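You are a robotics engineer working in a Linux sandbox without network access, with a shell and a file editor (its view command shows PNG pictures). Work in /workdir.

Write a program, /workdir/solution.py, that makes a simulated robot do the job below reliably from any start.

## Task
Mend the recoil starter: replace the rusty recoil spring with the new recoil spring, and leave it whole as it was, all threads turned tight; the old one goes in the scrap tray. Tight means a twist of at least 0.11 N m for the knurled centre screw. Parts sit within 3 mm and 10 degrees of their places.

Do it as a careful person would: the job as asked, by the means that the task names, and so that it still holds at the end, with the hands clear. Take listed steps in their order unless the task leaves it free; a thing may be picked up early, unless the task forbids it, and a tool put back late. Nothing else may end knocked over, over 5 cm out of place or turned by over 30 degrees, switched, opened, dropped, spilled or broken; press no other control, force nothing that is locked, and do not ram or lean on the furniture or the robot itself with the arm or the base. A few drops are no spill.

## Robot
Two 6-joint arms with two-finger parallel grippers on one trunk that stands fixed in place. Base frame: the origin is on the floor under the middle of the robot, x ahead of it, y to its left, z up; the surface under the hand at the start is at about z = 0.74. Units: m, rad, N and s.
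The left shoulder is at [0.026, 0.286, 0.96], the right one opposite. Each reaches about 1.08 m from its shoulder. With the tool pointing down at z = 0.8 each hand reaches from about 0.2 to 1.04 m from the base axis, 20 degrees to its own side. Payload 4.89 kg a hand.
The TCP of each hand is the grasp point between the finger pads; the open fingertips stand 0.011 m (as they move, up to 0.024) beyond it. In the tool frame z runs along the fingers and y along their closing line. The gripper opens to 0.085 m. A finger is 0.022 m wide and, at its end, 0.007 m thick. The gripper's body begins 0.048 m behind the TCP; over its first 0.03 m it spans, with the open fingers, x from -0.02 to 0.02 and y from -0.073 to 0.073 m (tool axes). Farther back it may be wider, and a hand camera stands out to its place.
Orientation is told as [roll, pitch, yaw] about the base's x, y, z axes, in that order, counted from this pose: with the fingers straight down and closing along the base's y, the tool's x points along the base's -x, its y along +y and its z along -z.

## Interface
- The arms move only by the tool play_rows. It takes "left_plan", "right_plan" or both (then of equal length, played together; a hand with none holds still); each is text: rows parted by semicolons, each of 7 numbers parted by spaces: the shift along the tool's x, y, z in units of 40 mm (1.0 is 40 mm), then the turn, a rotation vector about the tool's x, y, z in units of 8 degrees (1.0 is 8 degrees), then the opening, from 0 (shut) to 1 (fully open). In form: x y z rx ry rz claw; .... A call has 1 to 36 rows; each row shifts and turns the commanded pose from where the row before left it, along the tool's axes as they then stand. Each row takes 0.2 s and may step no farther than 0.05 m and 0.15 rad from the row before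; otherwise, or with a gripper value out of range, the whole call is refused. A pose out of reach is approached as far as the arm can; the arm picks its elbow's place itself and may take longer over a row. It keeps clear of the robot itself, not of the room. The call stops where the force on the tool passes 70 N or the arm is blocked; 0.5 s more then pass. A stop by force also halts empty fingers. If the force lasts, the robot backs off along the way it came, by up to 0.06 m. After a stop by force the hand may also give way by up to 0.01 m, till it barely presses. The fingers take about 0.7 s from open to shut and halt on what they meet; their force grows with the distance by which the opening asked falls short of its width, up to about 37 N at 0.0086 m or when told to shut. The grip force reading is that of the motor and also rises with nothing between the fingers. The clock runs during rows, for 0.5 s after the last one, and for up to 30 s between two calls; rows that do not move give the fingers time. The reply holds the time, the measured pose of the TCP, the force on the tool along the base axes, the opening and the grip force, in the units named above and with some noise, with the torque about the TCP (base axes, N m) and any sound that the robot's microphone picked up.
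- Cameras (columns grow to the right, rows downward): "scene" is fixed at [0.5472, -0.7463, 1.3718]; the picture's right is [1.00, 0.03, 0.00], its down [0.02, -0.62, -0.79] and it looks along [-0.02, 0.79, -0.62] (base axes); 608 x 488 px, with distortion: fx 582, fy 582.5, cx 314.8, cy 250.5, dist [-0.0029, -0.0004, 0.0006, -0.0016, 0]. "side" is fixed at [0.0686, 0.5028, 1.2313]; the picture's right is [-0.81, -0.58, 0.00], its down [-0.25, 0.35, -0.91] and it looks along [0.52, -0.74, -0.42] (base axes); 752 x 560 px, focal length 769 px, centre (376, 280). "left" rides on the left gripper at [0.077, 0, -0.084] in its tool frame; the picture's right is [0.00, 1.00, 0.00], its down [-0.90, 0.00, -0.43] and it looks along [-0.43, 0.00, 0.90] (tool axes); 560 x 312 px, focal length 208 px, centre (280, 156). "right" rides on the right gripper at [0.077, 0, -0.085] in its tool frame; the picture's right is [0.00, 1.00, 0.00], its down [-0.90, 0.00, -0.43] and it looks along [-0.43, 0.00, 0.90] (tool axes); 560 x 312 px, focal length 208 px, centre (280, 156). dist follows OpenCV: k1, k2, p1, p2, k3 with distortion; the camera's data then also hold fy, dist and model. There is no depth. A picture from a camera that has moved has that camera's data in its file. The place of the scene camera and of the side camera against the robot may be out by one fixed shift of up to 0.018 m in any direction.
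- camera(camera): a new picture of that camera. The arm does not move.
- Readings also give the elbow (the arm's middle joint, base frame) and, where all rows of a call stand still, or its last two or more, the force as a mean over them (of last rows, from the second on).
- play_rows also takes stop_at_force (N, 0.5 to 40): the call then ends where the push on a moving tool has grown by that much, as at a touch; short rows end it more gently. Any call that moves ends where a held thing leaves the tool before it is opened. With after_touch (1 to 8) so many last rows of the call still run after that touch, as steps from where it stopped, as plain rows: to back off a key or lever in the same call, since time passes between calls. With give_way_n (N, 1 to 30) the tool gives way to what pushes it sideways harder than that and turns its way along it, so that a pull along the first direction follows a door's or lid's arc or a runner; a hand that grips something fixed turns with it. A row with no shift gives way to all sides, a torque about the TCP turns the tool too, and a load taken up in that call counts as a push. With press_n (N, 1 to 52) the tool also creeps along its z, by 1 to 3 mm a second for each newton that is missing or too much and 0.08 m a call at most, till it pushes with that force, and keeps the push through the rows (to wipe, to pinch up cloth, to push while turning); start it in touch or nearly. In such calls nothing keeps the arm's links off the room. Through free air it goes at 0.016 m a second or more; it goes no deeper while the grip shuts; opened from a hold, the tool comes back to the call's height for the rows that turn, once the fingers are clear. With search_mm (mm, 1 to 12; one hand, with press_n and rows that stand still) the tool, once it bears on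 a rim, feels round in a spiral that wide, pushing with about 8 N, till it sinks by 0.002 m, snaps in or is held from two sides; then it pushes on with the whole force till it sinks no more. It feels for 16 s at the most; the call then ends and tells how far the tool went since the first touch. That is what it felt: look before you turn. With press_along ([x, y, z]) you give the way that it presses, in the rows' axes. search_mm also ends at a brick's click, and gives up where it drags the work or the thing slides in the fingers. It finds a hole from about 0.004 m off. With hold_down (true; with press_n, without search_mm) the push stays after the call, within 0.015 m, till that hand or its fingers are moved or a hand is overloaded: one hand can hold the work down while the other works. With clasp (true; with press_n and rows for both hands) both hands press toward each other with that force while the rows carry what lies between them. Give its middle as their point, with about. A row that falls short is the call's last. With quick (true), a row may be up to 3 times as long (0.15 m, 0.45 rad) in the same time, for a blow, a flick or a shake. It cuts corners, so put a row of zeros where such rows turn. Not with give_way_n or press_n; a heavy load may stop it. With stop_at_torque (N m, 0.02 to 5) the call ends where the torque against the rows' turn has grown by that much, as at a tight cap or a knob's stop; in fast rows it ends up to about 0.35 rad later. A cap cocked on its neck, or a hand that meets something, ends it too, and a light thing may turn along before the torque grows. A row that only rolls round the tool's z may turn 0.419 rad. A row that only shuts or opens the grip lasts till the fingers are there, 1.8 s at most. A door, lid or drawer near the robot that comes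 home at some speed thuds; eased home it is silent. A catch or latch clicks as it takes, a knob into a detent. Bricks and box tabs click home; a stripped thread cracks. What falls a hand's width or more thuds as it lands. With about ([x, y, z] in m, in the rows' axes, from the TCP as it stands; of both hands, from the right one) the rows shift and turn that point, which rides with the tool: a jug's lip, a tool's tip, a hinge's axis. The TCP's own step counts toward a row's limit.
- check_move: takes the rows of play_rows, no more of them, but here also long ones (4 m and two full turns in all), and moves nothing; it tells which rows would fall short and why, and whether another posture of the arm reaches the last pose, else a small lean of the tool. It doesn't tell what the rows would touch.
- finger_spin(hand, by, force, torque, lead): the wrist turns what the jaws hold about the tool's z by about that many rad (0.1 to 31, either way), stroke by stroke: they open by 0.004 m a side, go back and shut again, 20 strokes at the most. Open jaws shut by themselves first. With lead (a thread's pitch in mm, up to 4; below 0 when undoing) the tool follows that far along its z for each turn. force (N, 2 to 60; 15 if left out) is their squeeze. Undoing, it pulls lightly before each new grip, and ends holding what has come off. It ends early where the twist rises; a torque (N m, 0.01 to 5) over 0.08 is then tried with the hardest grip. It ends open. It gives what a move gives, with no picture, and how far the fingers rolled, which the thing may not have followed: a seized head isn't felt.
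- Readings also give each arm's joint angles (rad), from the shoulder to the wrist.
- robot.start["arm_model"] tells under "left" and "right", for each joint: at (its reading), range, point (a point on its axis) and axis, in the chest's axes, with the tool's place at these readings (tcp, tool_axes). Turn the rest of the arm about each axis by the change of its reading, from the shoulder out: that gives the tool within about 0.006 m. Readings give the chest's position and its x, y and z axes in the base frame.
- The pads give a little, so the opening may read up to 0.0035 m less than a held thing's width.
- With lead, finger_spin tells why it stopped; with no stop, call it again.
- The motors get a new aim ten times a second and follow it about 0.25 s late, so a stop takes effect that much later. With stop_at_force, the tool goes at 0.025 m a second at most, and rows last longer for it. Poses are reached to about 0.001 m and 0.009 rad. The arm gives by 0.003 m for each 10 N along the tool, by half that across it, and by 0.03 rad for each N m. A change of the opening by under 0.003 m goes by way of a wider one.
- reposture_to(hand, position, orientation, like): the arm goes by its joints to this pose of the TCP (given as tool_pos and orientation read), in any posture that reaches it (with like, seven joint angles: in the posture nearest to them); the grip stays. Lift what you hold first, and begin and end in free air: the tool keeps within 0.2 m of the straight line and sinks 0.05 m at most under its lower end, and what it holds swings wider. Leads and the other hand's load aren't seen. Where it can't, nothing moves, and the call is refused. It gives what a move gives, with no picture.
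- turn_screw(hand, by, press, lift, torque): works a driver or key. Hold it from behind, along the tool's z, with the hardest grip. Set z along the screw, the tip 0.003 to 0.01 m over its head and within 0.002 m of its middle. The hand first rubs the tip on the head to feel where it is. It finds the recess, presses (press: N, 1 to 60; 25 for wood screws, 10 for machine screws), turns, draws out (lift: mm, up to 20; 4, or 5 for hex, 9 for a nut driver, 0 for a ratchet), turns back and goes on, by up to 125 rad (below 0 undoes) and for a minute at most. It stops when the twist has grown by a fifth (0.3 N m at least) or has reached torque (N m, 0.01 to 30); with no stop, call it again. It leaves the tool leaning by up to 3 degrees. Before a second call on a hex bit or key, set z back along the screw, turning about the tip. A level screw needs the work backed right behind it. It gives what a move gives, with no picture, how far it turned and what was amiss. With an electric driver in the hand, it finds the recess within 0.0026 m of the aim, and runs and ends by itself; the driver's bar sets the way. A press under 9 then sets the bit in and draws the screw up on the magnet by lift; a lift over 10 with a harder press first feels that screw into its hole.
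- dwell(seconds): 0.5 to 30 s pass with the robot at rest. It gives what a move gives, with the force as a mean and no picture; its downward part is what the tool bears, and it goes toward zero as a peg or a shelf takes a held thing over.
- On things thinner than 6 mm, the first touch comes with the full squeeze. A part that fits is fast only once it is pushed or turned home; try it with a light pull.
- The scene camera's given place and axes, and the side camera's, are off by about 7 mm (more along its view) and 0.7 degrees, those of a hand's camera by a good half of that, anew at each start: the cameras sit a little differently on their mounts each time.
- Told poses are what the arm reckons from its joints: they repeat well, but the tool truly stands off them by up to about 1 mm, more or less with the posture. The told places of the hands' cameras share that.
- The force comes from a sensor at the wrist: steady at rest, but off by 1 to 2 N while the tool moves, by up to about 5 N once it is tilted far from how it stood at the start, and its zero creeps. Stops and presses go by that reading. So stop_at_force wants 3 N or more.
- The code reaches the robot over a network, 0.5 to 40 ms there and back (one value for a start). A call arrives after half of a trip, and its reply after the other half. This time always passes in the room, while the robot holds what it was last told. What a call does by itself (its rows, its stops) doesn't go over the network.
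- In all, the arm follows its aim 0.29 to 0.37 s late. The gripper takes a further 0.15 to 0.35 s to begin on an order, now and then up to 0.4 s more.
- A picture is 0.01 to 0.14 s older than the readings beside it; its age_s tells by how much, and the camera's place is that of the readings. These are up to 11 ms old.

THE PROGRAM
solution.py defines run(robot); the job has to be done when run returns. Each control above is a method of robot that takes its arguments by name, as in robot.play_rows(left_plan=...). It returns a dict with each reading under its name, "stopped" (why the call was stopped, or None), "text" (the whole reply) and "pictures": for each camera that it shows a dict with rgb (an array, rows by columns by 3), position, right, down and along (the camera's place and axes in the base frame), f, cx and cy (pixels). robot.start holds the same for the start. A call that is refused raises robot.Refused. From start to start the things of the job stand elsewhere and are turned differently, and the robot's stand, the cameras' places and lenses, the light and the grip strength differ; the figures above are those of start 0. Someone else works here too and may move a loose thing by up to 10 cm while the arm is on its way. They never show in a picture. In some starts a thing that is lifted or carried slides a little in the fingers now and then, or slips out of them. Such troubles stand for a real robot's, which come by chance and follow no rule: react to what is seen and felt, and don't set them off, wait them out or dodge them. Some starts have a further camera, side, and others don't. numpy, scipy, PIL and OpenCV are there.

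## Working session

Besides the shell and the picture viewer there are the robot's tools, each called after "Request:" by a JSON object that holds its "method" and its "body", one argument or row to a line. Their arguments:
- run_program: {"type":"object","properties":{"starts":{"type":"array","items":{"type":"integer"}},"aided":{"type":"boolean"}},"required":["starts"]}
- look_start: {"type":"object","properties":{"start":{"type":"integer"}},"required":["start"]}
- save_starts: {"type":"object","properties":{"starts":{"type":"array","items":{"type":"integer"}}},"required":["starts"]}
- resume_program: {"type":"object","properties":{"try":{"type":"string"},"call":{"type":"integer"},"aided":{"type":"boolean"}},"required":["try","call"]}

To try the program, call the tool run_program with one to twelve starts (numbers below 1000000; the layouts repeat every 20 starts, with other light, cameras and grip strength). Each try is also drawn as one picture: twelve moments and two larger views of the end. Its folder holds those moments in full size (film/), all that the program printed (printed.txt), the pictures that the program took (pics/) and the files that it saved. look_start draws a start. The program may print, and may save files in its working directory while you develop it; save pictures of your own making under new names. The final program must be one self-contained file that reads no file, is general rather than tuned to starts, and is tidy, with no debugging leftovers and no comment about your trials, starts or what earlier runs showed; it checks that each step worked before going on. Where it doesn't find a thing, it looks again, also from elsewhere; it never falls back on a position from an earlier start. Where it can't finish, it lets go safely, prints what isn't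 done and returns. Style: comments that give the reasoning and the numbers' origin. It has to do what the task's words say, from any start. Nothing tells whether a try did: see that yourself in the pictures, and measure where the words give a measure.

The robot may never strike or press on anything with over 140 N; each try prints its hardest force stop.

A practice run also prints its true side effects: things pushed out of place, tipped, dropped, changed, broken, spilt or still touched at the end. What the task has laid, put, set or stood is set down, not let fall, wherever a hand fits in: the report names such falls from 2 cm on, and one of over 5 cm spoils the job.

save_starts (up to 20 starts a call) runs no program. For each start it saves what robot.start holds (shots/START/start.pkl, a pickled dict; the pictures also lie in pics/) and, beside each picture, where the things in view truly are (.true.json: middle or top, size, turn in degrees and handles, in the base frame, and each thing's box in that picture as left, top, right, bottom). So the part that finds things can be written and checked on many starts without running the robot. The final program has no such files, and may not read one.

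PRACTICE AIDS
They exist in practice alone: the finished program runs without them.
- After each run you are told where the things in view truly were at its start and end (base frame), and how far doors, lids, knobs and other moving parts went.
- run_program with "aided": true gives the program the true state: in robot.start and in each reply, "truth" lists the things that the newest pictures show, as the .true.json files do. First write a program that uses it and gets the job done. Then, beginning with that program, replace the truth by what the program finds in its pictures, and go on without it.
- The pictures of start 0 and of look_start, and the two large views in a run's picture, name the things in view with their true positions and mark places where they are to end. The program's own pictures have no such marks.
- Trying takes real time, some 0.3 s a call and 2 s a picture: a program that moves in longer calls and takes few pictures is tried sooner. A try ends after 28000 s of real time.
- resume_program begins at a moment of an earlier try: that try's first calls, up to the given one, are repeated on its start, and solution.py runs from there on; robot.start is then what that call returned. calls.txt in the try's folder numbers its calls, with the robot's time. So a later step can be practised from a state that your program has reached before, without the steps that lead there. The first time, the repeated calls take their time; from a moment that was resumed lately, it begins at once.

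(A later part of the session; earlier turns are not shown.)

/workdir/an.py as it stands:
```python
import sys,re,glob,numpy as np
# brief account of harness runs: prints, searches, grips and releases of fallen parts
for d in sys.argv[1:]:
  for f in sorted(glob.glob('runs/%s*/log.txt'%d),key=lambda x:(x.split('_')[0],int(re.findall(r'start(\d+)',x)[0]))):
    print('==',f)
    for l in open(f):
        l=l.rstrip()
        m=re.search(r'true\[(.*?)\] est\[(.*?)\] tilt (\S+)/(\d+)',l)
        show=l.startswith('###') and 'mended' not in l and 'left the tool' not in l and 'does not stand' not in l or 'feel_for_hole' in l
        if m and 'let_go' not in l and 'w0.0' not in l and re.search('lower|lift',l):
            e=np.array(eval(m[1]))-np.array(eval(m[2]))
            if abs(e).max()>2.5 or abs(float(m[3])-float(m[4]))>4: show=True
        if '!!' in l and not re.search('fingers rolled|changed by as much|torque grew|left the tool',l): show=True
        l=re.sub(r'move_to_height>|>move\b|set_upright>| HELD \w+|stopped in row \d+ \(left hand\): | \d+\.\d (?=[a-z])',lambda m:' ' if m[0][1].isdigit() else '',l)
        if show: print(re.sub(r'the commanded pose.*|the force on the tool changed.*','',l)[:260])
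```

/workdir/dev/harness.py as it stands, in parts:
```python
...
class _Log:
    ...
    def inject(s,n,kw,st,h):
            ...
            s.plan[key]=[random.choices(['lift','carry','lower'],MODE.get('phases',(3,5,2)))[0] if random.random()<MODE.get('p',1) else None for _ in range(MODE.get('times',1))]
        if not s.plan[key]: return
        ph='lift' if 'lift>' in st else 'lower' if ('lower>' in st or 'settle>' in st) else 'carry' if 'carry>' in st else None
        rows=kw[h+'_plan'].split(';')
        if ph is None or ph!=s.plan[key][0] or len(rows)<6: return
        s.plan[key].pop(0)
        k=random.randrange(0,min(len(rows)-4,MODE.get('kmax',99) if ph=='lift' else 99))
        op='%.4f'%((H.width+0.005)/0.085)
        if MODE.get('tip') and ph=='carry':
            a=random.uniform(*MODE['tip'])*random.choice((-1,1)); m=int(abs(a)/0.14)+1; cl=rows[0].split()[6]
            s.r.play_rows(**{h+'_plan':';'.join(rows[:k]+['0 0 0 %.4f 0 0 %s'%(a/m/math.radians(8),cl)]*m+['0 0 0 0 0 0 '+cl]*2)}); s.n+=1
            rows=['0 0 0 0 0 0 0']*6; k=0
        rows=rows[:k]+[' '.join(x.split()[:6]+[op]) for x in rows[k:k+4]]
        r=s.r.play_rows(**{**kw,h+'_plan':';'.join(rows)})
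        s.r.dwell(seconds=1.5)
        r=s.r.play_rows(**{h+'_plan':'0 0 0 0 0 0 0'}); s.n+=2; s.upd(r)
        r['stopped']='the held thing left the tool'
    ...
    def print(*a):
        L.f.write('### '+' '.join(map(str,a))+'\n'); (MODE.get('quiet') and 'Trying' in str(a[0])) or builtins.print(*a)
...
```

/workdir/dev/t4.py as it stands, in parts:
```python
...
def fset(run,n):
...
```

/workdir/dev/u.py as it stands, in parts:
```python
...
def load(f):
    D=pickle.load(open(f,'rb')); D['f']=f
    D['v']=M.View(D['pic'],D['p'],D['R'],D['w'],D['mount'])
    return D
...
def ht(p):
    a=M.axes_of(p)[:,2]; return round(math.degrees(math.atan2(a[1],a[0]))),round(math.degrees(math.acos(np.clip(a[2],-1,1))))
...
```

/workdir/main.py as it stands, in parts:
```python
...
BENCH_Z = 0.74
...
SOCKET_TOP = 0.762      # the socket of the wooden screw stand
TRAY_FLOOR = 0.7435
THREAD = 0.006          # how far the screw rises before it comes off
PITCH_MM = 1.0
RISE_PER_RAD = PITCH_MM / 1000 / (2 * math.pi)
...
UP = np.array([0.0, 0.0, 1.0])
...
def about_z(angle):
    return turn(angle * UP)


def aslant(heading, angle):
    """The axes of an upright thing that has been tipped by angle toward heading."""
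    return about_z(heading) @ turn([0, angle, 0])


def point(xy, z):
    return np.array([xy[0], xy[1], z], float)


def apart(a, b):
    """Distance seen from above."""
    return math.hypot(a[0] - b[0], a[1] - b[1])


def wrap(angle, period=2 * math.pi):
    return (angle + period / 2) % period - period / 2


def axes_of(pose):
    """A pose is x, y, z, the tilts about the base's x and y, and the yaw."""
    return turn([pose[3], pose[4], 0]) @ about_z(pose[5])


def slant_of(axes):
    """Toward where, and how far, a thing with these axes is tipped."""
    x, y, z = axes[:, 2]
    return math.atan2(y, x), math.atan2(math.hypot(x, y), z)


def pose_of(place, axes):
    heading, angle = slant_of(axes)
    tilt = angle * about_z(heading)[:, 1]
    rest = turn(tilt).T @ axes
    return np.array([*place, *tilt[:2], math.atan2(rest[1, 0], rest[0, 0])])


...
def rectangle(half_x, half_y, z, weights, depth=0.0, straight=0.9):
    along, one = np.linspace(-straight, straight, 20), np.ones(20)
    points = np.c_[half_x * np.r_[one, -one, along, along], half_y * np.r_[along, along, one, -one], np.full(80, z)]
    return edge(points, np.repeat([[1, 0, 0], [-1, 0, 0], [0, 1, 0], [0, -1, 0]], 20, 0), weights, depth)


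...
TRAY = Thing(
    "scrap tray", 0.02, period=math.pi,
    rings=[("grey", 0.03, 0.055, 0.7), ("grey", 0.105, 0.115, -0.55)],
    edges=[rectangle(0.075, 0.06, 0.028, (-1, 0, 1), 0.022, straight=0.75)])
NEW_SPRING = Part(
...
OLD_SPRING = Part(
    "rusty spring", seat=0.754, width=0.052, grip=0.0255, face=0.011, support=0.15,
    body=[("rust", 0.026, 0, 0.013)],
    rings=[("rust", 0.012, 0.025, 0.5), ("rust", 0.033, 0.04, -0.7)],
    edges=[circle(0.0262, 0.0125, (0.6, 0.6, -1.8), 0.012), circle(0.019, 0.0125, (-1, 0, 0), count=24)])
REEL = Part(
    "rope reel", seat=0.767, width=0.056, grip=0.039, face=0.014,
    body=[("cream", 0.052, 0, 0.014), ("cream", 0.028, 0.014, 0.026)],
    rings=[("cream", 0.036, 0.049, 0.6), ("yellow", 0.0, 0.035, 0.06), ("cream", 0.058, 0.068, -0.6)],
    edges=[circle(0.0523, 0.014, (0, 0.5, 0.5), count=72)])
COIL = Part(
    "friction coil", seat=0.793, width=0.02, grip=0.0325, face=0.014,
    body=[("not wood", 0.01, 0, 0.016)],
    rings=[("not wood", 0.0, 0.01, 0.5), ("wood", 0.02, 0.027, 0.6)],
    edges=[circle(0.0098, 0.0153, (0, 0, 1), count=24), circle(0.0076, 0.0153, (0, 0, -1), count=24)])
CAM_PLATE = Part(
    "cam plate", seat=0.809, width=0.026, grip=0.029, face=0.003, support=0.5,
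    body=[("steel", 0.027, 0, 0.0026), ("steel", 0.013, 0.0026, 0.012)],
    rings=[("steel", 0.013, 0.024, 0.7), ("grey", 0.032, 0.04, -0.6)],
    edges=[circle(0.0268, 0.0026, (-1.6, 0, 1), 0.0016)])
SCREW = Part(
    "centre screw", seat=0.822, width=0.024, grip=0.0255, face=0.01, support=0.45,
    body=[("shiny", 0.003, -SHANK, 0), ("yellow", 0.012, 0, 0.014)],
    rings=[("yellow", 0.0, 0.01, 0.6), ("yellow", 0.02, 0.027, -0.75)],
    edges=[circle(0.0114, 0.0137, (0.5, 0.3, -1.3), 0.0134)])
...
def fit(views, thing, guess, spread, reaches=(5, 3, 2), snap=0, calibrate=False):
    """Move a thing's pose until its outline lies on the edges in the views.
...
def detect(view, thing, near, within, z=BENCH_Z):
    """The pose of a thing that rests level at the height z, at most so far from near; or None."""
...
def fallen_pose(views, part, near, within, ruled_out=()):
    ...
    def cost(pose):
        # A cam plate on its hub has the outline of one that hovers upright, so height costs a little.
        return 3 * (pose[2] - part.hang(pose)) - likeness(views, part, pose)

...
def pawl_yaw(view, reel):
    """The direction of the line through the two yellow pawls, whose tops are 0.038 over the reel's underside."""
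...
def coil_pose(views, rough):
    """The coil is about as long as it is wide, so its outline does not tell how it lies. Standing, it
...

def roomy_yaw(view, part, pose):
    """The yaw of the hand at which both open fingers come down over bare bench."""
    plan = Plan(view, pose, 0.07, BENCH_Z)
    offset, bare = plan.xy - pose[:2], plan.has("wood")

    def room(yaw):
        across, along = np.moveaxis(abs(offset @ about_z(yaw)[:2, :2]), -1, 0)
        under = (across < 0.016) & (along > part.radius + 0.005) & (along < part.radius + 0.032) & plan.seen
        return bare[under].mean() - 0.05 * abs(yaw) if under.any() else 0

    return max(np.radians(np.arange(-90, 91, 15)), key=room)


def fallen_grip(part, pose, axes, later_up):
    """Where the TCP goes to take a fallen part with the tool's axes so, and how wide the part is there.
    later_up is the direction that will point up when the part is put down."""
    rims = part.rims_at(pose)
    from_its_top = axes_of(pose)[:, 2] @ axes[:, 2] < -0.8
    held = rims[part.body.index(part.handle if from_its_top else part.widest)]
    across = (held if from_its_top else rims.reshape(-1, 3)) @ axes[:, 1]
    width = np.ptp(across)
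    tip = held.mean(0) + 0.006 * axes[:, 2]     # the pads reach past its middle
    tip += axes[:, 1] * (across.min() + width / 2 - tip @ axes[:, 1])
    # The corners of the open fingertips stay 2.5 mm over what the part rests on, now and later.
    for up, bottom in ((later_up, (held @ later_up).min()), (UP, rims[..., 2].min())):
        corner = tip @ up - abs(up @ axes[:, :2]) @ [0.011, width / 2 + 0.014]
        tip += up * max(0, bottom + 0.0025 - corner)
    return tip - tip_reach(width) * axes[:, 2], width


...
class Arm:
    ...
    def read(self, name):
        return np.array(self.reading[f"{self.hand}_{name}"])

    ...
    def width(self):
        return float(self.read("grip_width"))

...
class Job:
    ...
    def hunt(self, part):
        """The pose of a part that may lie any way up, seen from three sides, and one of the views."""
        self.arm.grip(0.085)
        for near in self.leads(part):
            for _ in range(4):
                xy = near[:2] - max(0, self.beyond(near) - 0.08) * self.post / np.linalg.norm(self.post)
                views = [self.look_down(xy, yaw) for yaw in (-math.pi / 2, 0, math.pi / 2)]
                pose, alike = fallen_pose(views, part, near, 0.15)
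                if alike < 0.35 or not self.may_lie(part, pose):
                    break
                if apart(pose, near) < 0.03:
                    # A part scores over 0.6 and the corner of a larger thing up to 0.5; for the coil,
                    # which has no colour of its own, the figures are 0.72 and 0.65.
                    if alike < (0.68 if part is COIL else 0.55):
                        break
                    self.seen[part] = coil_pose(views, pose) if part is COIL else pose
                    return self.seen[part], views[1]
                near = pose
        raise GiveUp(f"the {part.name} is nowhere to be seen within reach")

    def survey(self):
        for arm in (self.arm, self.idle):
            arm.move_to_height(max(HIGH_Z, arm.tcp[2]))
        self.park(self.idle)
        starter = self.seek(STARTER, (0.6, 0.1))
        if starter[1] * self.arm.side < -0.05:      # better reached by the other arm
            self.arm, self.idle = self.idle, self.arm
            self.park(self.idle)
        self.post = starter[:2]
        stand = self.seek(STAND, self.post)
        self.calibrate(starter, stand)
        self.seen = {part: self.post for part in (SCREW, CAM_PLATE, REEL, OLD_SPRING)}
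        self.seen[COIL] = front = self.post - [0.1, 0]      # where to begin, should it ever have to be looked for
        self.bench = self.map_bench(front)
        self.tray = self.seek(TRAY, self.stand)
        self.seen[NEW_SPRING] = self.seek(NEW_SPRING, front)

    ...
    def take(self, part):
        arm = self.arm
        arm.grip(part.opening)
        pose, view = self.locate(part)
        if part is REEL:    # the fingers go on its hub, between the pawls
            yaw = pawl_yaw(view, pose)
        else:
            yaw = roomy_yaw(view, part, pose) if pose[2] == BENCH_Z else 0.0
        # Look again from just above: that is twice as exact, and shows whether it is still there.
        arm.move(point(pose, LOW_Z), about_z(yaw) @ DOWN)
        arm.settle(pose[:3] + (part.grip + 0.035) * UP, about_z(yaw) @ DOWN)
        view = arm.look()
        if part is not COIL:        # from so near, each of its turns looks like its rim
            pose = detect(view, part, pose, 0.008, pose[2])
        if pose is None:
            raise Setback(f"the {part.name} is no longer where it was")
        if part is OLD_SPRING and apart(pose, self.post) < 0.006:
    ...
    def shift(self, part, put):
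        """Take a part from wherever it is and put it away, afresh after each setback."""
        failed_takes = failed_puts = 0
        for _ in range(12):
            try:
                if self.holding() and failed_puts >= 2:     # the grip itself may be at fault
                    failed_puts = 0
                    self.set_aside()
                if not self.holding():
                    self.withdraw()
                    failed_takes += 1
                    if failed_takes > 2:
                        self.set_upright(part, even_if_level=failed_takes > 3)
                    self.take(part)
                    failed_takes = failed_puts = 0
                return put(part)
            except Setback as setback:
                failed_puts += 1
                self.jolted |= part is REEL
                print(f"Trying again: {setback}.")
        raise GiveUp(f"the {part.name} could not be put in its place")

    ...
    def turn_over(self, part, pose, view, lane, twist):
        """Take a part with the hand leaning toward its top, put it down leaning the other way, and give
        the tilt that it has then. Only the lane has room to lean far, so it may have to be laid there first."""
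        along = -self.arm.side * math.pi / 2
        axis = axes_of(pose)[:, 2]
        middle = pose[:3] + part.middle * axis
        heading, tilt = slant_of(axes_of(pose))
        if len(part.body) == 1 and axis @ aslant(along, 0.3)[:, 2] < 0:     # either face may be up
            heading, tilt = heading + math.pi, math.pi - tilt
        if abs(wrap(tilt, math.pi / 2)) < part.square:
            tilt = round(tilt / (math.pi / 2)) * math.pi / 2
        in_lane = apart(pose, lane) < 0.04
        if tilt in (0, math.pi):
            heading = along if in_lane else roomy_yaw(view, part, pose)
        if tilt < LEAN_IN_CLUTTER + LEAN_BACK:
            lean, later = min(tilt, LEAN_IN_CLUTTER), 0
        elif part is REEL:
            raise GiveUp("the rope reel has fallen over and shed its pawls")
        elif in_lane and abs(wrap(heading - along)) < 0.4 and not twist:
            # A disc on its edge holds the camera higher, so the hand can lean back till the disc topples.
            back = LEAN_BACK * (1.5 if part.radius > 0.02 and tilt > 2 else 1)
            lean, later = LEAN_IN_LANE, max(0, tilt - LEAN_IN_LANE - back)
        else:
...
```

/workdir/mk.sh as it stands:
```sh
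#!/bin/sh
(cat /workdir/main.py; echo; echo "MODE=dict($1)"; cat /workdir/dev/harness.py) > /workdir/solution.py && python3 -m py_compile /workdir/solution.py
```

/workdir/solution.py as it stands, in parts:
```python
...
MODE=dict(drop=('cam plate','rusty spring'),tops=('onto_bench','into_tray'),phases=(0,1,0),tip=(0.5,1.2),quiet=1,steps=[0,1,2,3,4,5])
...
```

```bash
cd /workdir && python3 - <<'E'
s=open('main.py').read()
def rep(a,b):
    global s
    assert s.count(a)==1,a
    s=s.replace(a,b)
rep('''TRAY_FLOOR = 0.7435
''','''TRAY_FLOOR = 0.7435
TRAY_HALF = (0.075, 0.06)
''')
rep("rectangle(0.075, 0.06, 0.028,","rectangle(*TRAY_HALF, 0.028,")
rep('''    for up, bottom in ((later_up, (held @ later_up).min()), (UP, rims[..., 2].min())):
''','''    # The screw will rest by its head, and under a hub lies the disc that it stands on.
    resting = held if from_its_top or part is SCREW else rims
    for up, bottom in ((later_up, (resting @ later_up).min()), (UP, rims[..., 2].min())):
''')
rep('''        if part is REEL:    # the fingers go on its hub, between the pawls
            yaw = pawl_yaw(view, pose)
''','''        if part is REEL:    # the fingers go on its hub, between the pawls
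            yaw = pawl_yaw(view, pose)
        elif pose[2] == TRAY_FLOOR:     # they close along the nearest wall
            yaw = wrap(self.tray[5] + self.room_in_tray(pose).argmin() * math.pi / 2, math.pi)
''')
rep('''                    if failed_takes > 2:
                        self.set_upright''','''                    if failed_takes > 2:
                        if part is OLD_SPRING and self.lies_in_tray(part):
                            return      # it has fallen where it belongs, out of the fingers' way
                        self.set_upright''')
rep("                return put(part)\n","                put(part)\n                return\n")
rep('''    def survey(self):
''','''    def room_in_tray(self, xy):
        """How far xy is inside the tray's walls, along its length and along its width."""
        return TRAY_HALF - abs((xy[:2] - self.tray[:2]) @ about_z(self.tray[5])[:2, :2])

    def lies_in_tray(self, part):
        pose, view = self.hunt(part)
        tray = detect(view, TRAY, self.tray, 0.15)
        self.tray = self.tray if tray is None else tray
        return tray is not None and self.room_in_tray(pose).min() > 0.015   # nearer the wall it would hang over it

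    def survey(self):
''')
rep('''        if abs(wrap(tilt, math.pi / 2)) < part.square:
            tilt = round(tilt / (math.pi / 2)) * math.pi / 2
        in_lane = apart(pose, lane) < 0.04
''','''        in_lane = apart(pose, lane) < 0.04
        if abs(wrap(tilt, math.pi / 2)) < part.square * (2 if in_lane else 1):     # the lane has nothing to lean on
            tilt = round(tilt / (math.pi / 2)) * math.pi / 2
''')
open('main.py','w').write(s)
E
cd dev; python3 t4.py 044_start56:191 044_start56:174; cd ..; python3 an.py 044_start65 | grep -v 'out of reach' | cut -c1-150 | grep FALLEN | head -12
```

```text
044_start56:191 0.8979655820373497 (array([ 0.356, -0.139,  0.748]), (-8, 9)) [0.355, -0.139, 0.746]
044_start56:174 0.8844592271046091 (array([ 0.355, -0.131,  0.754]), (175, 171)) [0.354, -0.13, 0.746]
### FALLEN 98 cam plate views 3 like 0.90 err [0.7, -0.8, 7.6] slant [-22.0, 10.0] true [42.0, 119.0] z746 tilt 180
### FALLEN 117 cam plate views 3 like 0.90 err [-0.6, -0.8, 1.7] slant [179.0, 172.0] true [44.0, 127.0] z746 tilt 180
### FALLEN 132 cam plate views 3 like 0.90 err [1.4, -0.6, 7.7] slant [-10.0, 9.0] true [58.0, 125.0] z746 tilt 180
### FALLEN 148 cam plate views 3 like 0.91 err [0.7, -1.0, 7.8] slant [-20.0, 10.0] true [48.0, 134.0] z746 tilt 180
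### FALLEN 164 cam plate views 3 like 0.91 err [0.3, -1.3, 7.3] slant [-20.0, 8.0] true [33.0, 127.0] z746 tilt 180
### FALLEN 180 cam plate views 3 like 0.89 err [-0.2, -0.8, 0.9] slant [160.0, 176.0] true [32.0, 126.0] z746 tilt 180
### FALLEN 196 cam plate views 3 like 0.89 err [-0.2, 0.0, 0.9] slant [148.0, 176.0] true [32.0, 126.0] z746 tilt 180
### FALLEN 212 cam plate views 3 like 0.91 err [1.2, 0.1, 7.2] slant [-2.0, 8.0] true [32.0, 126.0] z746 tilt 180
```

View /workdir/m.png

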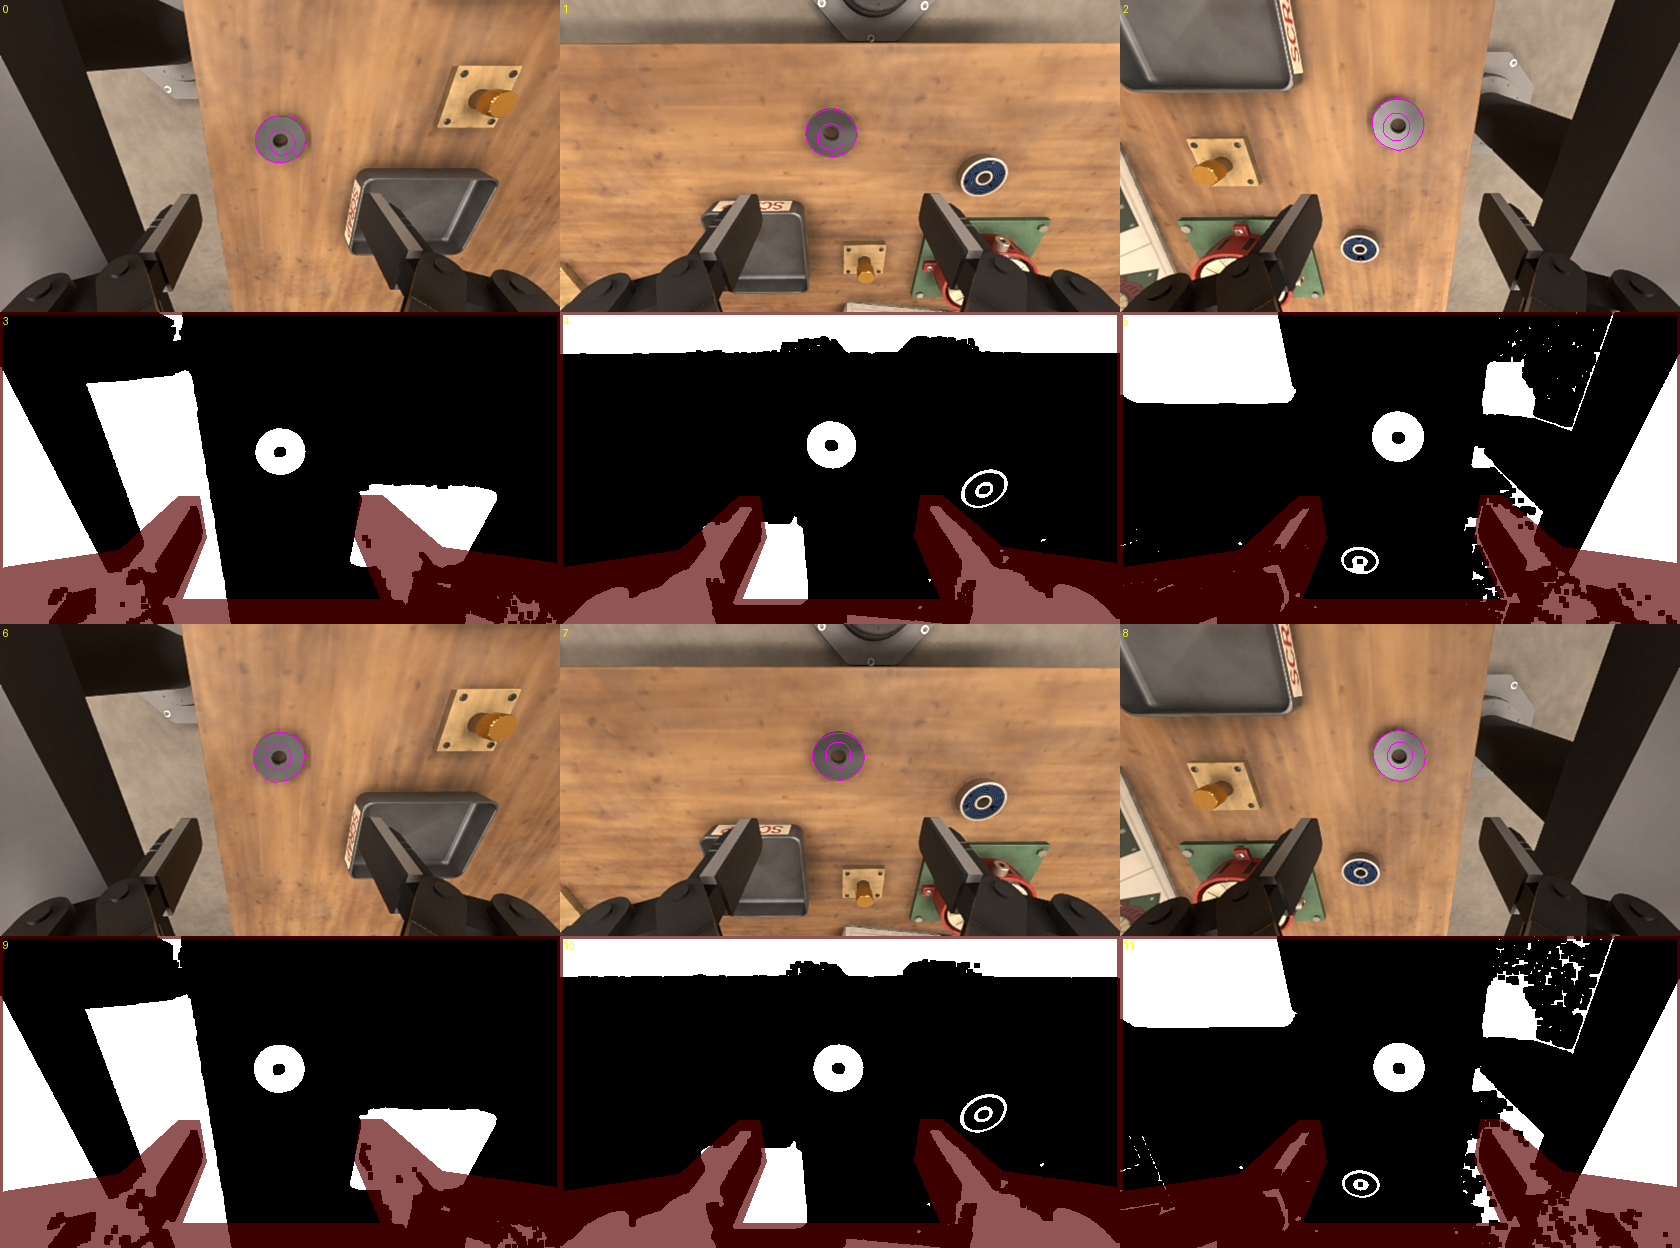

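```bash
cd /workdir/dev && cat > t20.py <<'E'
from t4 import *
for f in sorted(glob.glob('/workdir/runs/04*/f*.pkl')+glob.glob('/workdir/runs/03*/f*.pkl')):
    name,near,within,k,t=pickle.load(open(f,'rb'))
    if name!='cam plate' or k!=3 or within>0.2 or M.apart(near,t['centre'])>0.03: continue
    run=f.split('/')[-2]; n=int(f[-7:-4])
    Ds,part,near,within,t=fset(run,n)
    p,s=M.fit([D['v'] for D in Ds],part,[t['centre'][0]+0.0015,t['centre'][1]-0.001,0.7494,0,0,0],[.01,.01,.01,.2,.2,0],snap=8)
    print(run,n,'sup %.2f z %.4f'%(s,p[2]),ht(p),((p[:2]-t['centre'][:2])*1e3).round(1),t['centre'][2],t['tilt'])
E
python3 t20.py | cut -c1-110
```

```text
032_start14 162 sup 0.38 z 0.7724 (96, 22) [ 0.9 -2. ] 0.788 0
032_start14 175 sup 0.45 z 0.7724 (96, 26) [ 0.5 -2.7] 0.788 0
032_start14 193 sup 0.40 z 0.7715 (95, 26) [ 0.7 -2.5] 0.788 0
032_start14 211 sup 0.92 z 0.7400 (-72, 1) [-0.5  0.1] 0.746 0
032_start17 205 sup 0.81 z 0.7447 (105, 8) [-0.4 -1.6] 0.75 9
032_start17 220 sup 0.83 z 0.7444 (104, 8) [-0.2 -1.8] 0.75 9
032_start17 420 sup 0.94 z 0.7403 (-62, 1) [-0.4  0.5] 0.746 0
044_start50 104 sup 0.60 z 0.7453 (-180, 11) [1.2 0.2] 0.751 12
044_start56 105 sup 0.81 z 0.7496 (-155, 2) [0.  0.1] 0.746 180
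044_start56 126 sup 0.81 z 0.7496 (-164, 2) [-0.6 -0.4] 0.746 180
044_start56 140 sup 0.82 z 0.7495 (-144, 2) [-0.2 -0.3] 0.746 180
044_start56 156 sup 0.83 z 0.7498 (-134, 1) [-0.1 -0.8] 0.746 180
044_start56 174 sup 0.88 z 0.7493 (167, 1) [ 0.2 -0.6] 0.746 179
044_start56 191 sup 0.90 z 0.7493 (-170, 0) [-0.1 -0.1] 0.746 180
044_start56 207 sup 0.88 z 0.7496 (-141, 1) [-0.4 -0.7] 0.746 180
044_start56 221 sup 0.89 z 0.7497 (-116, 2) [-0.5 -0. ] 0.746 180
044_start61 100 sup 0.29 z 0.7632 (47, 15) [5.4 1.4] 0.796 37
044_start62 101 sup 0.74 z 0.7480 (61, 18) [-1.5 -1.8] 0.754 20
044_start63 104 sup 0.67 z 0.7448 (106, 9) [-1.3 -1.8] 0.751 11
044_start65 98 sup 0.84 z 0.7496 (-176, 2) [-0.9 -0.3] 0.746 180
044_start65 117 sup 0.84 z 0.7499 (-163, 1) [-0.1 -0.4] 0.746 180
044_start65 132 sup 0.86 z 0.7498 (2, 1) [-0.5 -0.3] 0.746 180
044_start65 148 sup 0.82 z 0.7498 (-139, 2) [-0.8 -1. ] 0.746 180
044_start65 164 sup 0.75 z 0.7496 (164, 2) [-0.9 -0.6] 0.746 180
044_start65 180 sup 0.81 z 0.7499 (171, 2) [-0.5 -0.5] 0.746 180
044_start65 196 sup 0.81 z 0.7501 (-180, 2) [-0.4  0.1] 0.746 180
044_start65 212 sup 0.82 z 0.7499 (-156, 2) [-0.5  0.3] 0.746 180
```

```bash
cd /workdir && python3 - <<'E'
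s=open('main.py').read()
def rep(a,b):
    global s
    assert s.count(a)==1,a
    s=s.replace(a,b)
rep('''def roomy_yaw(''','''def cam_pose(views, rough):
    """A cam plate that stands on its hub has the outline of one that hovers upright.
    It is known by its rim, which is then level and as high over the bench as the hub is long."""
    disc, hub = CAM_PLATE.body
    z = BENCH_Z + hub.top - disc.top
    rim, support = fit(views, CAM_PLATE, [*rough[:2], z, 0, 0, 0], [0.01, 0.01, 0.01, 0.2, 0.2, 0], snap=8)
    on_its_hub = support > 0.6 and abs(rim[2] - z) < 0.0012 and slant_of(axes_of(rim))[1] < 0.07
    return pose_of(point(rim, BENCH_Z + hub.top), aslant(0, math.pi)) if on_its_hub else rough


def roomy_yaw(''')
rep('''                    self.seen[part] = coil_pose(views, pose) if part is COIL else pose
                    return self.seen[part], views[1]
''','''                    if part in (COIL, CAM_PLATE):
                        pose = (coil_pose if part is COIL else cam_pose)(views, pose)
                    self.seen[part] = pose
                    return pose, views[1]
''')
rep('''        # A cam plate on its hub has the outline of one that hovers upright, so height costs a little.
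''','''        # Things rest low rather than hover, so height costs a little.
''')
rep('''        if abs(wrap(tilt, math.pi / 2)) < part.square * (2 if in_lane else 1):     # the lane has nothing to lean on
''','''        if abs(wrap(tilt, math.pi / 2)) < part.square:
''')
open('main.py','w').write(s)

h=open('dev/harness.py').read()
if 'flip' not in h:
    h=h.replace('''        if MODE.get('tip') and ph=='carry':''','''        if MODE.get('flip') and ph=='carry':
            pass
        if MODE.get('tip') and ph=='carry':''')
open('dev/harness.py','w').write(h)
E
./mk.sh "drop=('cam plate','new spring'),tops=('onto_bench',),phases=(0,1,0),tip=(1.05,1.25),quiet=1,steps=[0,1,2,3,'j.shift(NEW_SPRING,j.onto_bench)']"
```

```text
(no output)
```

Request:
{"method": "run_program", "body": {
  "starts": [56,65,66,67,68,72],
  "aided": true
}}

```text
start 56: the program ran to its end; ended at 426 s after 141 calls; force stops 0; side effects: none; picture: runs/045_start56/film.png
truly, at the start (base frame, m): new recoil spring middle [0.409, 0.037, 0.747], turned -149.0 degrees; rope reel middle [0.56, 0.07, 0.785], turned -90.0 degrees; yellow starter pawl middle [0.56, 0.052, 0.8], turned -90.0 degrees; yellow starter pawl middle [0.56, 0.089, 0.8], turned 90.0 degrees; cam plate middle [0.56, 0.07, 0.815], turned -90.0 degrees; knurled centre screw middle [0.56, 0.07, 0.823], turned -90.0 degrees; scrap tray top [0.52, -0.235, 0.744], turned 90.0 degrees; scrap tray middle [0.52, -0.235, 0.754], turned -90.0 degrees; rubber damper middle [0.648, -0.57, 0.756], turned -90.0 degrees; blue retaining cap middle [0.706, -0.57, 0.754], turned -90.0 degrees; bronze pivot bush middle [0.59, -0.57, 0.757], turned -90.0 degrees; starter leaflet middle [0.789, 0.073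, 0.873], turned -100.0 degrees; rubber damper middle [0.648, -0.62, 0.756], turned -90.0 degrees; blue retaining cap middle [0.706, -0.62, 0.754], turned -90.0 degrees; bronze pivot bush middle [0.59, -0.62, 0.757], turned -90.0 degrees; hand cleaner tin middle [1.015, -0.48, 0.79], turned -100.0 degrees
truly, at the end (base frame, m): new recoil spring middle [0.41, -0.091, 0.747], turned -148.0 degrees; rope reel middle [0.56, 0.07, 0.785], turned -90.0 degrees; yellow starter pawl middle [0.56, 0.052, 0.8], turned -90.0 degrees; yellow starter pawl middle [0.56, 0.089, 0.8], turned 90.0 degrees; friction coil middle [0.56, 0.07, 0.801], turned -90.0 degrees; cam plate middle [0.506, 0.255, 0.746], turned -90.0 degrees; knurled centre screw middle [0.551, -0.095, 0.763], turned 171.0 degrees; scrap tray top [0.52, -0.235, 0.744], turned 90.0 degrees; scrap tray middle [0.52, -0.235, 0.754], turned -90.0 degrees; bronze pivot bush middle [0.59, -0.57, 0.757], turned -90.0 degrees; bronze pivot bush middle [0.59, -0.62, 0.757], turned -90.0 degrees; rubber damper middle [0.648, -0.57, 0.756], turned -90.0 degrees; starter leaflet middle [0.789, 0.073, 0.873], turned -100.0 degrees; rubber damper middle [0.648, -0.62, 0.756], turned -90.0 degrees
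The starter is mended, and the rusty spring is in the scrap tray.

start 65: the program ran to its end; ended at 597 s after 228 calls; force stops 0; side effects: none; picture: runs/045_start65/film.png
truly, at the start (base frame, m): new recoil spring middle [0.314, -0.028, 0.747], turned -146.0 degrees; rope reel middle [0.51, 0.02, 0.785], turned -90.0 degrees; yellow starter pawl middle [0.51, 0.002, 0.8], turned -90.0 degrees; yellow starter pawl middle [0.51, 0.038, 0.8], turned 90.0 degrees; friction coil middle [0.51, 0.02, 0.801], turned -90.0 degrees; cam plate middle [0.51, 0.02, 0.815], turned -90.0 degrees; knurled centre screw middle [0.51, 0.02, 0.823], turned -90.0 degrees; scrap tray top [0.47, -0.285, 0.744], turned 90.0 degrees; scrap tray middle [0.47, -0.285, 0.754], turned -90.0 degrees; starter leaflet middle [0.797, -0.002, 0.873], turned -78.0 degrees
truly, at the end (base frame, m): new recoil spring middle [0.314, -0.028, 0.747], turned -146.0 degrees; rope reel middle [0.51, 0.02, 0.785], turned -90.0 degrees; yellow starter pawl middle [0.51, 0.002, 0.8], turned -90.0 degrees; yellow starter pawl middle [0.51, 0.038, 0.8], turned 90.0 degrees; friction coil middle [0.51, 0.02, 0.801], turned -90.0 degrees; cam plate middle [0.306, -0.205, 0.746], turned 106.0 degrees; knurled centre screw middle [0.5, -0.145, 0.763], turned 80.0 degrees; scrap tray top [0.47, -0.285, 0.744], turned 90.0 degrees; scrap tray middle [0.47, -0.285, 0.754], turned -90.0 degrees; bronze pivot bush middle [0.54, -0.62, 0.757], turned -90.0 degrees; bronze pivot bush middle [0.54, -0.67, 0.757], turned -90.0 degrees; rubber damper middle [0.598, -0.62, 0.756], turned -90.0 degrees; rubber damper middle [0.598, -0.67, 0.756], turned -90.0 degrees
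Stopped: the cam plate cannot be set upright. Not done: take the cam plate off; j.shift(NEW_SPRING,j.onto_bench).

start 66: the program ran to its end; ended at 557 s after 178 calls; force stops 0; side effects: none; picture: runs/045_start66/film.png
truly, at the start (base frame, m): new recoil spring middle [0.386, 0.041, 0.747], turned -140.0 degrees; rope reel middle [0.56, 0.17, 0.785], turned -90.0 degrees; yellow starter pawl middle [0.56, 0.152, 0.8], turned -90.0 degrees; yellow starter pawl middle [0.56, 0.189, 0.8], turned 90.0 degrees; cam plate middle [0.56, 0.17, 0.815], turned -90.0 degrees; knurled centre screw middle [0.56, 0.17, 0.823], turned -90.0 degrees; scrap tray top [0.52, -0.135, 0.744], turned 90.0 degrees; scrap tray middle [0.52, -0.135, 0.754], turned -90.0 degrees; starter leaflet middle [0.867, 0.076, 0.873], turned -107.0 degrees
truly, at the end (base frame, m): new recoil spring middle [0.385, 0.17, 0.747], turned -129.0 degrees; rope reel middle [0.56, 0.17, 0.785], turned -90.0 degrees; yellow starter pawl middle [0.56, 0.152, 0.8], turned -90.0 degrees; yellow starter pawl middle [0.56, 0.189, 0.8], turned 90.0 degrees; friction coil middle [0.56, 0.17, 0.801], turned -90.0 degrees; cam plate middle [0.471, 0.355, 0.746], turned 99.0 degrees; knurled centre screw middle [0.551, 0.005, 0.763], turned -109.0 degrees; scrap tray top [0.52, -0.135, 0.744], turned 90.0 degrees; bronze pivot bush middle [0.59, -0.52, 0.757], turned -90.0 degrees; scrap tray middle [0.52, -0.135, 0.754], turned -90.0 degrees; bronze pivot bush middle [0.59, -0.47, 0.757], turned -90.0 degrees; rubber damper middle [0.648, -0.52, 0.756], turned -90.0 degrees; rubber damper middle [0.648, -0.47, 0.756], turned -90.0 degrees
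The starter is mended, and the rusty spring is in the scrap tray.

start 67: the program ran to its end; ended at 486 s after 163 calls; force stops 0; side effects: none; picture: runs/045_start67/film.png
truly, at the start (base frame, m): new recoil spring middle [0.473, 0.163, 0.747], turned -139.0 degrees; rope reel middle [0.66, 0.17, 0.785], turned -90.0 degrees; yellow starter pawl middle [0.66, 0.152, 0.8], turned -90.0 degrees; yellow starter pawl middle [0.66, 0.188, 0.8], turned 90.0 degrees; friction coil middle [0.66, 0.17, 0.801], turned -90.0 degrees; cam plate middle [0.66, 0.17, 0.815], turned -90.0 degrees; knurled centre screw middle [0.66, 0.17, 0.823], turned -90.0 degrees; scrap tray top [0.62, -0.135, 0.744], turned 90.0 degrees; scrap tray middle [0.62, -0.135, 0.754], turned -90.0 degrees
truly, at the end (base frame, m): new recoil spring middle [0.473, 0.163, 0.747], turned -139.0 degrees; rope reel middle [0.66, 0.17, 0.785], turned -90.0 degrees; yellow starter pawl middle [0.66, 0.152, 0.8], turned -90.0 degrees; yellow starter pawl middle [0.66, 0.189, 0.8], turned 90.0 degrees; friction coil middle [0.66, 0.17, 0.801], turned -90.0 degrees; cam plate middle [0.771, 0.341, 0.746], turned -165.0 degrees; knurled centre screw middle [0.651, 0.005, 0.763], turned -172.0 degrees; scrap tray top [0.62, -0.135, 0.744], turned 90.0 degrees
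Stopped: the cam plate is nowhere to be seen within reach. Not done: take the cam plate off; j.shift(NEW_SPRING,j.onto_bench).

start 68: the program ran to its end; ended at 414 s after 130 calls; force stops 0; side effects: none; picture: runs/045_start68/film.png
truly, at the start (base frame, m): new recoil spring middle [0.344, 0.135, 0.747], turned 15.0 degrees; rope reel middle [0.51, 0.22, 0.785], turned -90.0 degrees; yellow starter pawl middle [0.51, 0.202, 0.8], turned -90.0 degrees; yellow starter pawl middle [0.51, 0.239, 0.8], turned 90.0 degrees; cam plate middle [0.51, 0.22, 0.815], turned -90.0 degrees; knurled centre screw middle [0.51, 0.22, 0.823], turned -90.0 degrees; scrap tray top [0.47, -0.085, 0.744], turned 90.0 degrees; starter leaflet middle [0.764, 0.108, 0.873], turned -82.0 degrees; scrap tray middle [0.47, -0.085, 0.754], turned -90.0 degrees
truly, at the end (base frame, m): new recoil spring middle [0.33, 0.256, 0.747], turned 15.0 degrees; rope reel middle [0.51, 0.22, 0.785], turned -90.0 degrees; yellow starter pawl middle [0.51, 0.202, 0.8], turned -90.0 degrees; yellow starter pawl middle [0.51, 0.239, 0.8], turned 90.0 degrees; friction coil middle [0.51, 0.22, 0.801], turned -90.0 degrees; cam plate middle [0.4, 0.4, 0.746], turned -97.0 degrees; knurled centre screw middle [0.501, 0.055, 0.763], turned -166.0 degrees; scrap tray top [0.47, -0.085, 0.744], turned 90.0 degrees; bronze pivot bush middle [0.54, -0.42, 0.757], turned -90.0 degrees; needle bearing middle [0.656, -0.57, 0.773], turned -90.0 degrees; scrap tray middle [0.47, -0.085, 0.754], turned -90.0 degrees
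The starter is mended, and the rusty spring is in the scrap tray.

start 72: the program ran to its end; ended at 515 s after 174 calls; force stops 0; side effects: none; picture: runs/045_start72/film.png
truly, at the start (base frame, m): new recoil spring middle [0.581, -0.032, 0.747], turned -19.0 degrees; rope reel middle [0.71, 0.12, 0.785], turned -90.0 degrees; yellow starter pawl middle [0.71, 0.102, 0.8], turned -90.0 degrees; yellow starter pawl middle [0.71, 0.138, 0.8], turned 90.0 degrees; friction coil middle [0.71, 0.12, 0.801], turned -90.0 degrees; cam plate middle [0.71, 0.12, 0.815], turned -90.0 degrees; knurled centre screw middle [0.71, 0.12, 0.823], turned -90.0 degrees; scrap tray top [0.67, -0.185, 0.744], turned 90.0 degrees; scrap tray middle [0.67, -0.185, 0.754], turned -90.0 degrees; bronze pivot bush middle [0.74, -0.52, 0.757], turned -90.0 degrees; rubber damper middle [0.798, -0.52, 0.756], turned -90.0 degrees; blue retaining cap middle [0.856, -0.52, 0.754], turned -90.0 degrees; bronze pivot bush middle [0.74, -0.57, 0.757], turned -90.0 degrees; rubber damper middle [0.798, -0.57, 0.756], turned -90.0 degrees; blue retaining cap middle [0.856, -0.57, 0.754], turned -90.0 degrees
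truly, at the end (base frame, m): new recoil spring middle [0.54, 0.225, 0.747], turned -10.0 degrees; rope reel middle [0.71, 0.12, 0.785], turned -90.0 degrees; yellow starter pawl middle [0.71, 0.101, 0.8], turned -90.0 degrees; yellow starter pawl middle [0.71, 0.138, 0.8], turned 90.0 degrees; friction coil middle [0.71, 0.12, 0.801], turned -90.0 degrees; cam plate middle [0.645, 0.305, 0.746], turned 8.0 degrees; knurled centre screw middle [0.7, -0.045, 0.763], turned 81.0 degrees; scrap tray top [0.67, -0.185, 0.744], turned 90.0 degrees
The starter is mended, and the rusty spring is in the scrap tray.
```

```bash
cd /workdir && grep -h DROP runs/045*/log.txt | cut -c1-120; python3 an.py 045_start65 045_start67 | grep -v 'out of reach' | cut -c1-200 | head -44
```

```text
### DROP call 77 z861 cam plate onto_bench carry 0/10: [-38.0, 110.0] z746 tilt 0 yaw -89.0
### DROP call 115 z859 new spring onto_bench carry 0/7: [-150.0, -23.0] z747 tilt 0 yaw -148.0
### DROP call 80 z863 cam plate onto_bench carry 0/10: [-22.0, 74.0] z761 tilt 134 yaw 130.0
### DROP call 90 z862 cam plate onto_bench carry 0/11: [-43.0, 83.0] z755 tilt 21 yaw -87.0
### DROP call 156 z859 new spring onto_bench carry 0/7: [-169.0, -146.0] z747 tilt 0 yaw -129.0
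### DROP call 76 z862 cam plate onto_bench carry 0/11: [40.0, 114.0] z746 tilt 180 yaw -166.0
### DROP call 72 z862 cam plate onto_bench carry 0/11: [-80.0, 123.0] z746 tilt 0 yaw -90.0
### DROP call 107 z859 new spring onto_bench carry 0/7: [-174.0, -14.0] z747 tilt 0 yaw 15.0
### DROP call 78 z862 cam plate onto_bench carry 0/10: [-41.0, 35.0] z794 tilt 73 yaw -129.0
### DROP call 150 z859 new spring onto_bench carry 0/13: [-148.0, -73.0] z747 tilt 0 yaw -10.0
== runs/045_start65/log.txt
### DROP call 80 z863 cam plate onto_bench carry 0/10: [-22.0, 74.0] z761 tilt 134 yaw 130.0
### FALLEN 96 cam plate views 3 like 0.86 err [-1.0, -1.9, -2.0] slant [-81.0, 128.0] true [-22.0, 74.0] z761 tilt 134
### FALLEN 102 cam plate views 3 like 0.76 err [-1.0, -1.1, -0.9] slant [-77.0, 125.0] true [-22.0, 74.0] z761 tilt 134
113  turn_over>carry>lift>move p[485.7, 97.1, 869.7] o[0.0, 0.0, -1.35] w53.2 F[0.3, 0.2, -0.7] p true[2.5, 0.7, 13.2] est[0.9, -0.1, 13.7] tilt 134/125
115  turn_over>lower_onto>lower>move p[304.8, -206.2, 767.9] o[0.0, 0.0, -1.57] w52.5 F[-0.4, -0.4, 1.5] p true[2.1, 1.1, 13.5] est[0.9, -0.1, 13.7] tilt 149/125 !! 
### FALLEN 125 cam plate views 3 like 0.90 err [0.5, -1.1, 7.6] slant [-17.0, 9.0] true [-206.0, -236.0] z746 tilt 180
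### Trying again: the fingers met something on their way down to the cam plate.
### FALLEN 139 cam plate views 3 like 0.93 err [-1.6, -0.9, 1.2] slant [-145.0, 175.0] true [-206.0, -236.0] z746 tilt 180
### Trying again: the fingers met something on their way down to the cam plate.
### FALLEN 153 cam plate views 3 like 0.93 err [-1.6, -0.4, 1.3] slant [-141.0, 174.0] true [-206.0, -236.0] z746 tilt 180
### Trying again: the fingers met something on their way down to the cam plate.
### FALLEN 168 cam plate views 3 like 0.92 err [-1.3, -0.5, 1.3] slant [-122.0, 174.0] true [-206.0, -236.0] z746 tilt 180
### FALLEN 188 cam plate views 3 like 0.90 err [0.8, -0.5, 8.6] slant [-14.0, 10.0] true [-204.0, -225.0] z746 tilt 180
### Trying again: the fingers met something on their way down to the cam plate.
### FALLEN 201 cam plate views 3 like 0.94 err [-1.1, -1.0, 1.1] slant [-127.0, 175.0] true [-204.0, -225.0] z746 tilt 180
### FALLEN 221 cam plate views 3 like 0.89 err [-1.9, 0.1, 2.2] slant [168.0, 170.0] true [-204.0, -225.0] z746 tilt 180
### Trying again: the fingers met something on their way down to the cam plate.
### Stopped: the cam plate cannot be set upright. Not done: take the cam plate off; j.shift(NEW_SPRING,j.onto_bench).
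== runs/045_start67/log.txt
### DROP call 76 z862 cam plate onto_bench carry 0/11: [40.0, 114.0] z746 tilt 180 yaw -166.0
### FALLEN 94 cam plate views 3 like 0.91 err [-1.3, 0.2, 1.4] slant [161.0, 174.0] true [40.0, 114.0] z746 tilt 180
### Trying again: the cam plate is not in the fingers.
### FALLEN 113 cam plate views 3 like 0.91 err [1.7, -0.1, 6.5] slant [-10.0, 7.0] true [111.0, 171.0] z746 tilt 180
### FALLEN 117 cam plate views 1 like 0.00
### FALLEN 119 cam plate views 2 like 0.87 err [0.7, 0.4, 8.0] slant [12.0, 18.0] true [111.0, 171.0] z746 tilt 180
### FALLEN 121 cam plate views 3 like 0.58 err [-97.5, -422.1, 18.7] slant [67.0, 107.0] true [111.0, 171.0] z746 tilt 180
### FALLEN 128 cam plate views 3 like 0.45 err [-92.6, -434.3, 7.8] slant [33.0, 142.0] true [111.0, 171.0] z746 tilt 180
### FALLEN 131 cam plate views 4 like 0.41 err [227.2, -41.7, 18.2] slant [143.0, 49.0] true [111.0, 171.0] z746 tilt 180
### FALLEN 133 cam plate views 5 like 0.46 err [316.0, -371.7, 20.2] slant [163.0, 97.0] true [111.0, 171.0] z746 tilt 180
### FALLEN 135 cam plate views 6 like 0.37 err [263.4, -47.8, 9.1] slant [-153.0, 21.0] true [111.0, 171.0] z746 tilt 180
### FALLEN 137 cam plate views 7 like 0.48 err [-419.7, 107.2, 5.6] slant [49.0, 151.0] true [111.0, 171.0] z746 tilt 180
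### FALLEN 144 cam plate views 3 like 0.43 err [-320.4, 308.1, 15.0] slant [-93.0, 37.0] true [111.0, 171.0] z746 tilt 180
### FALLEN 150 cam plate views 3 like 0.51 err [-420.8, 114.0, 19.7] slant [-119.0, 102.0] true [111.0, 171.0] z746 tilt 180
### FALLEN 156 cam plate views 3 like 0.40 err [-330.8, 303.1, 18.4] slant [-111.0, 50.0] true [111.0, 171.0] z746 tilt 180
### FALLEN 162 cam plate views 3 like 0.50 err [-419.9, 152.2, 57.3] slant [58.0, 76.0] true [111.0, 171.0] z746 tilt 180
### Stopped: the cam plate is nowhere to be seen within reach. Not done: take the cam plate off; j.shift(NEW_SPRING,j.onto_bench).
```

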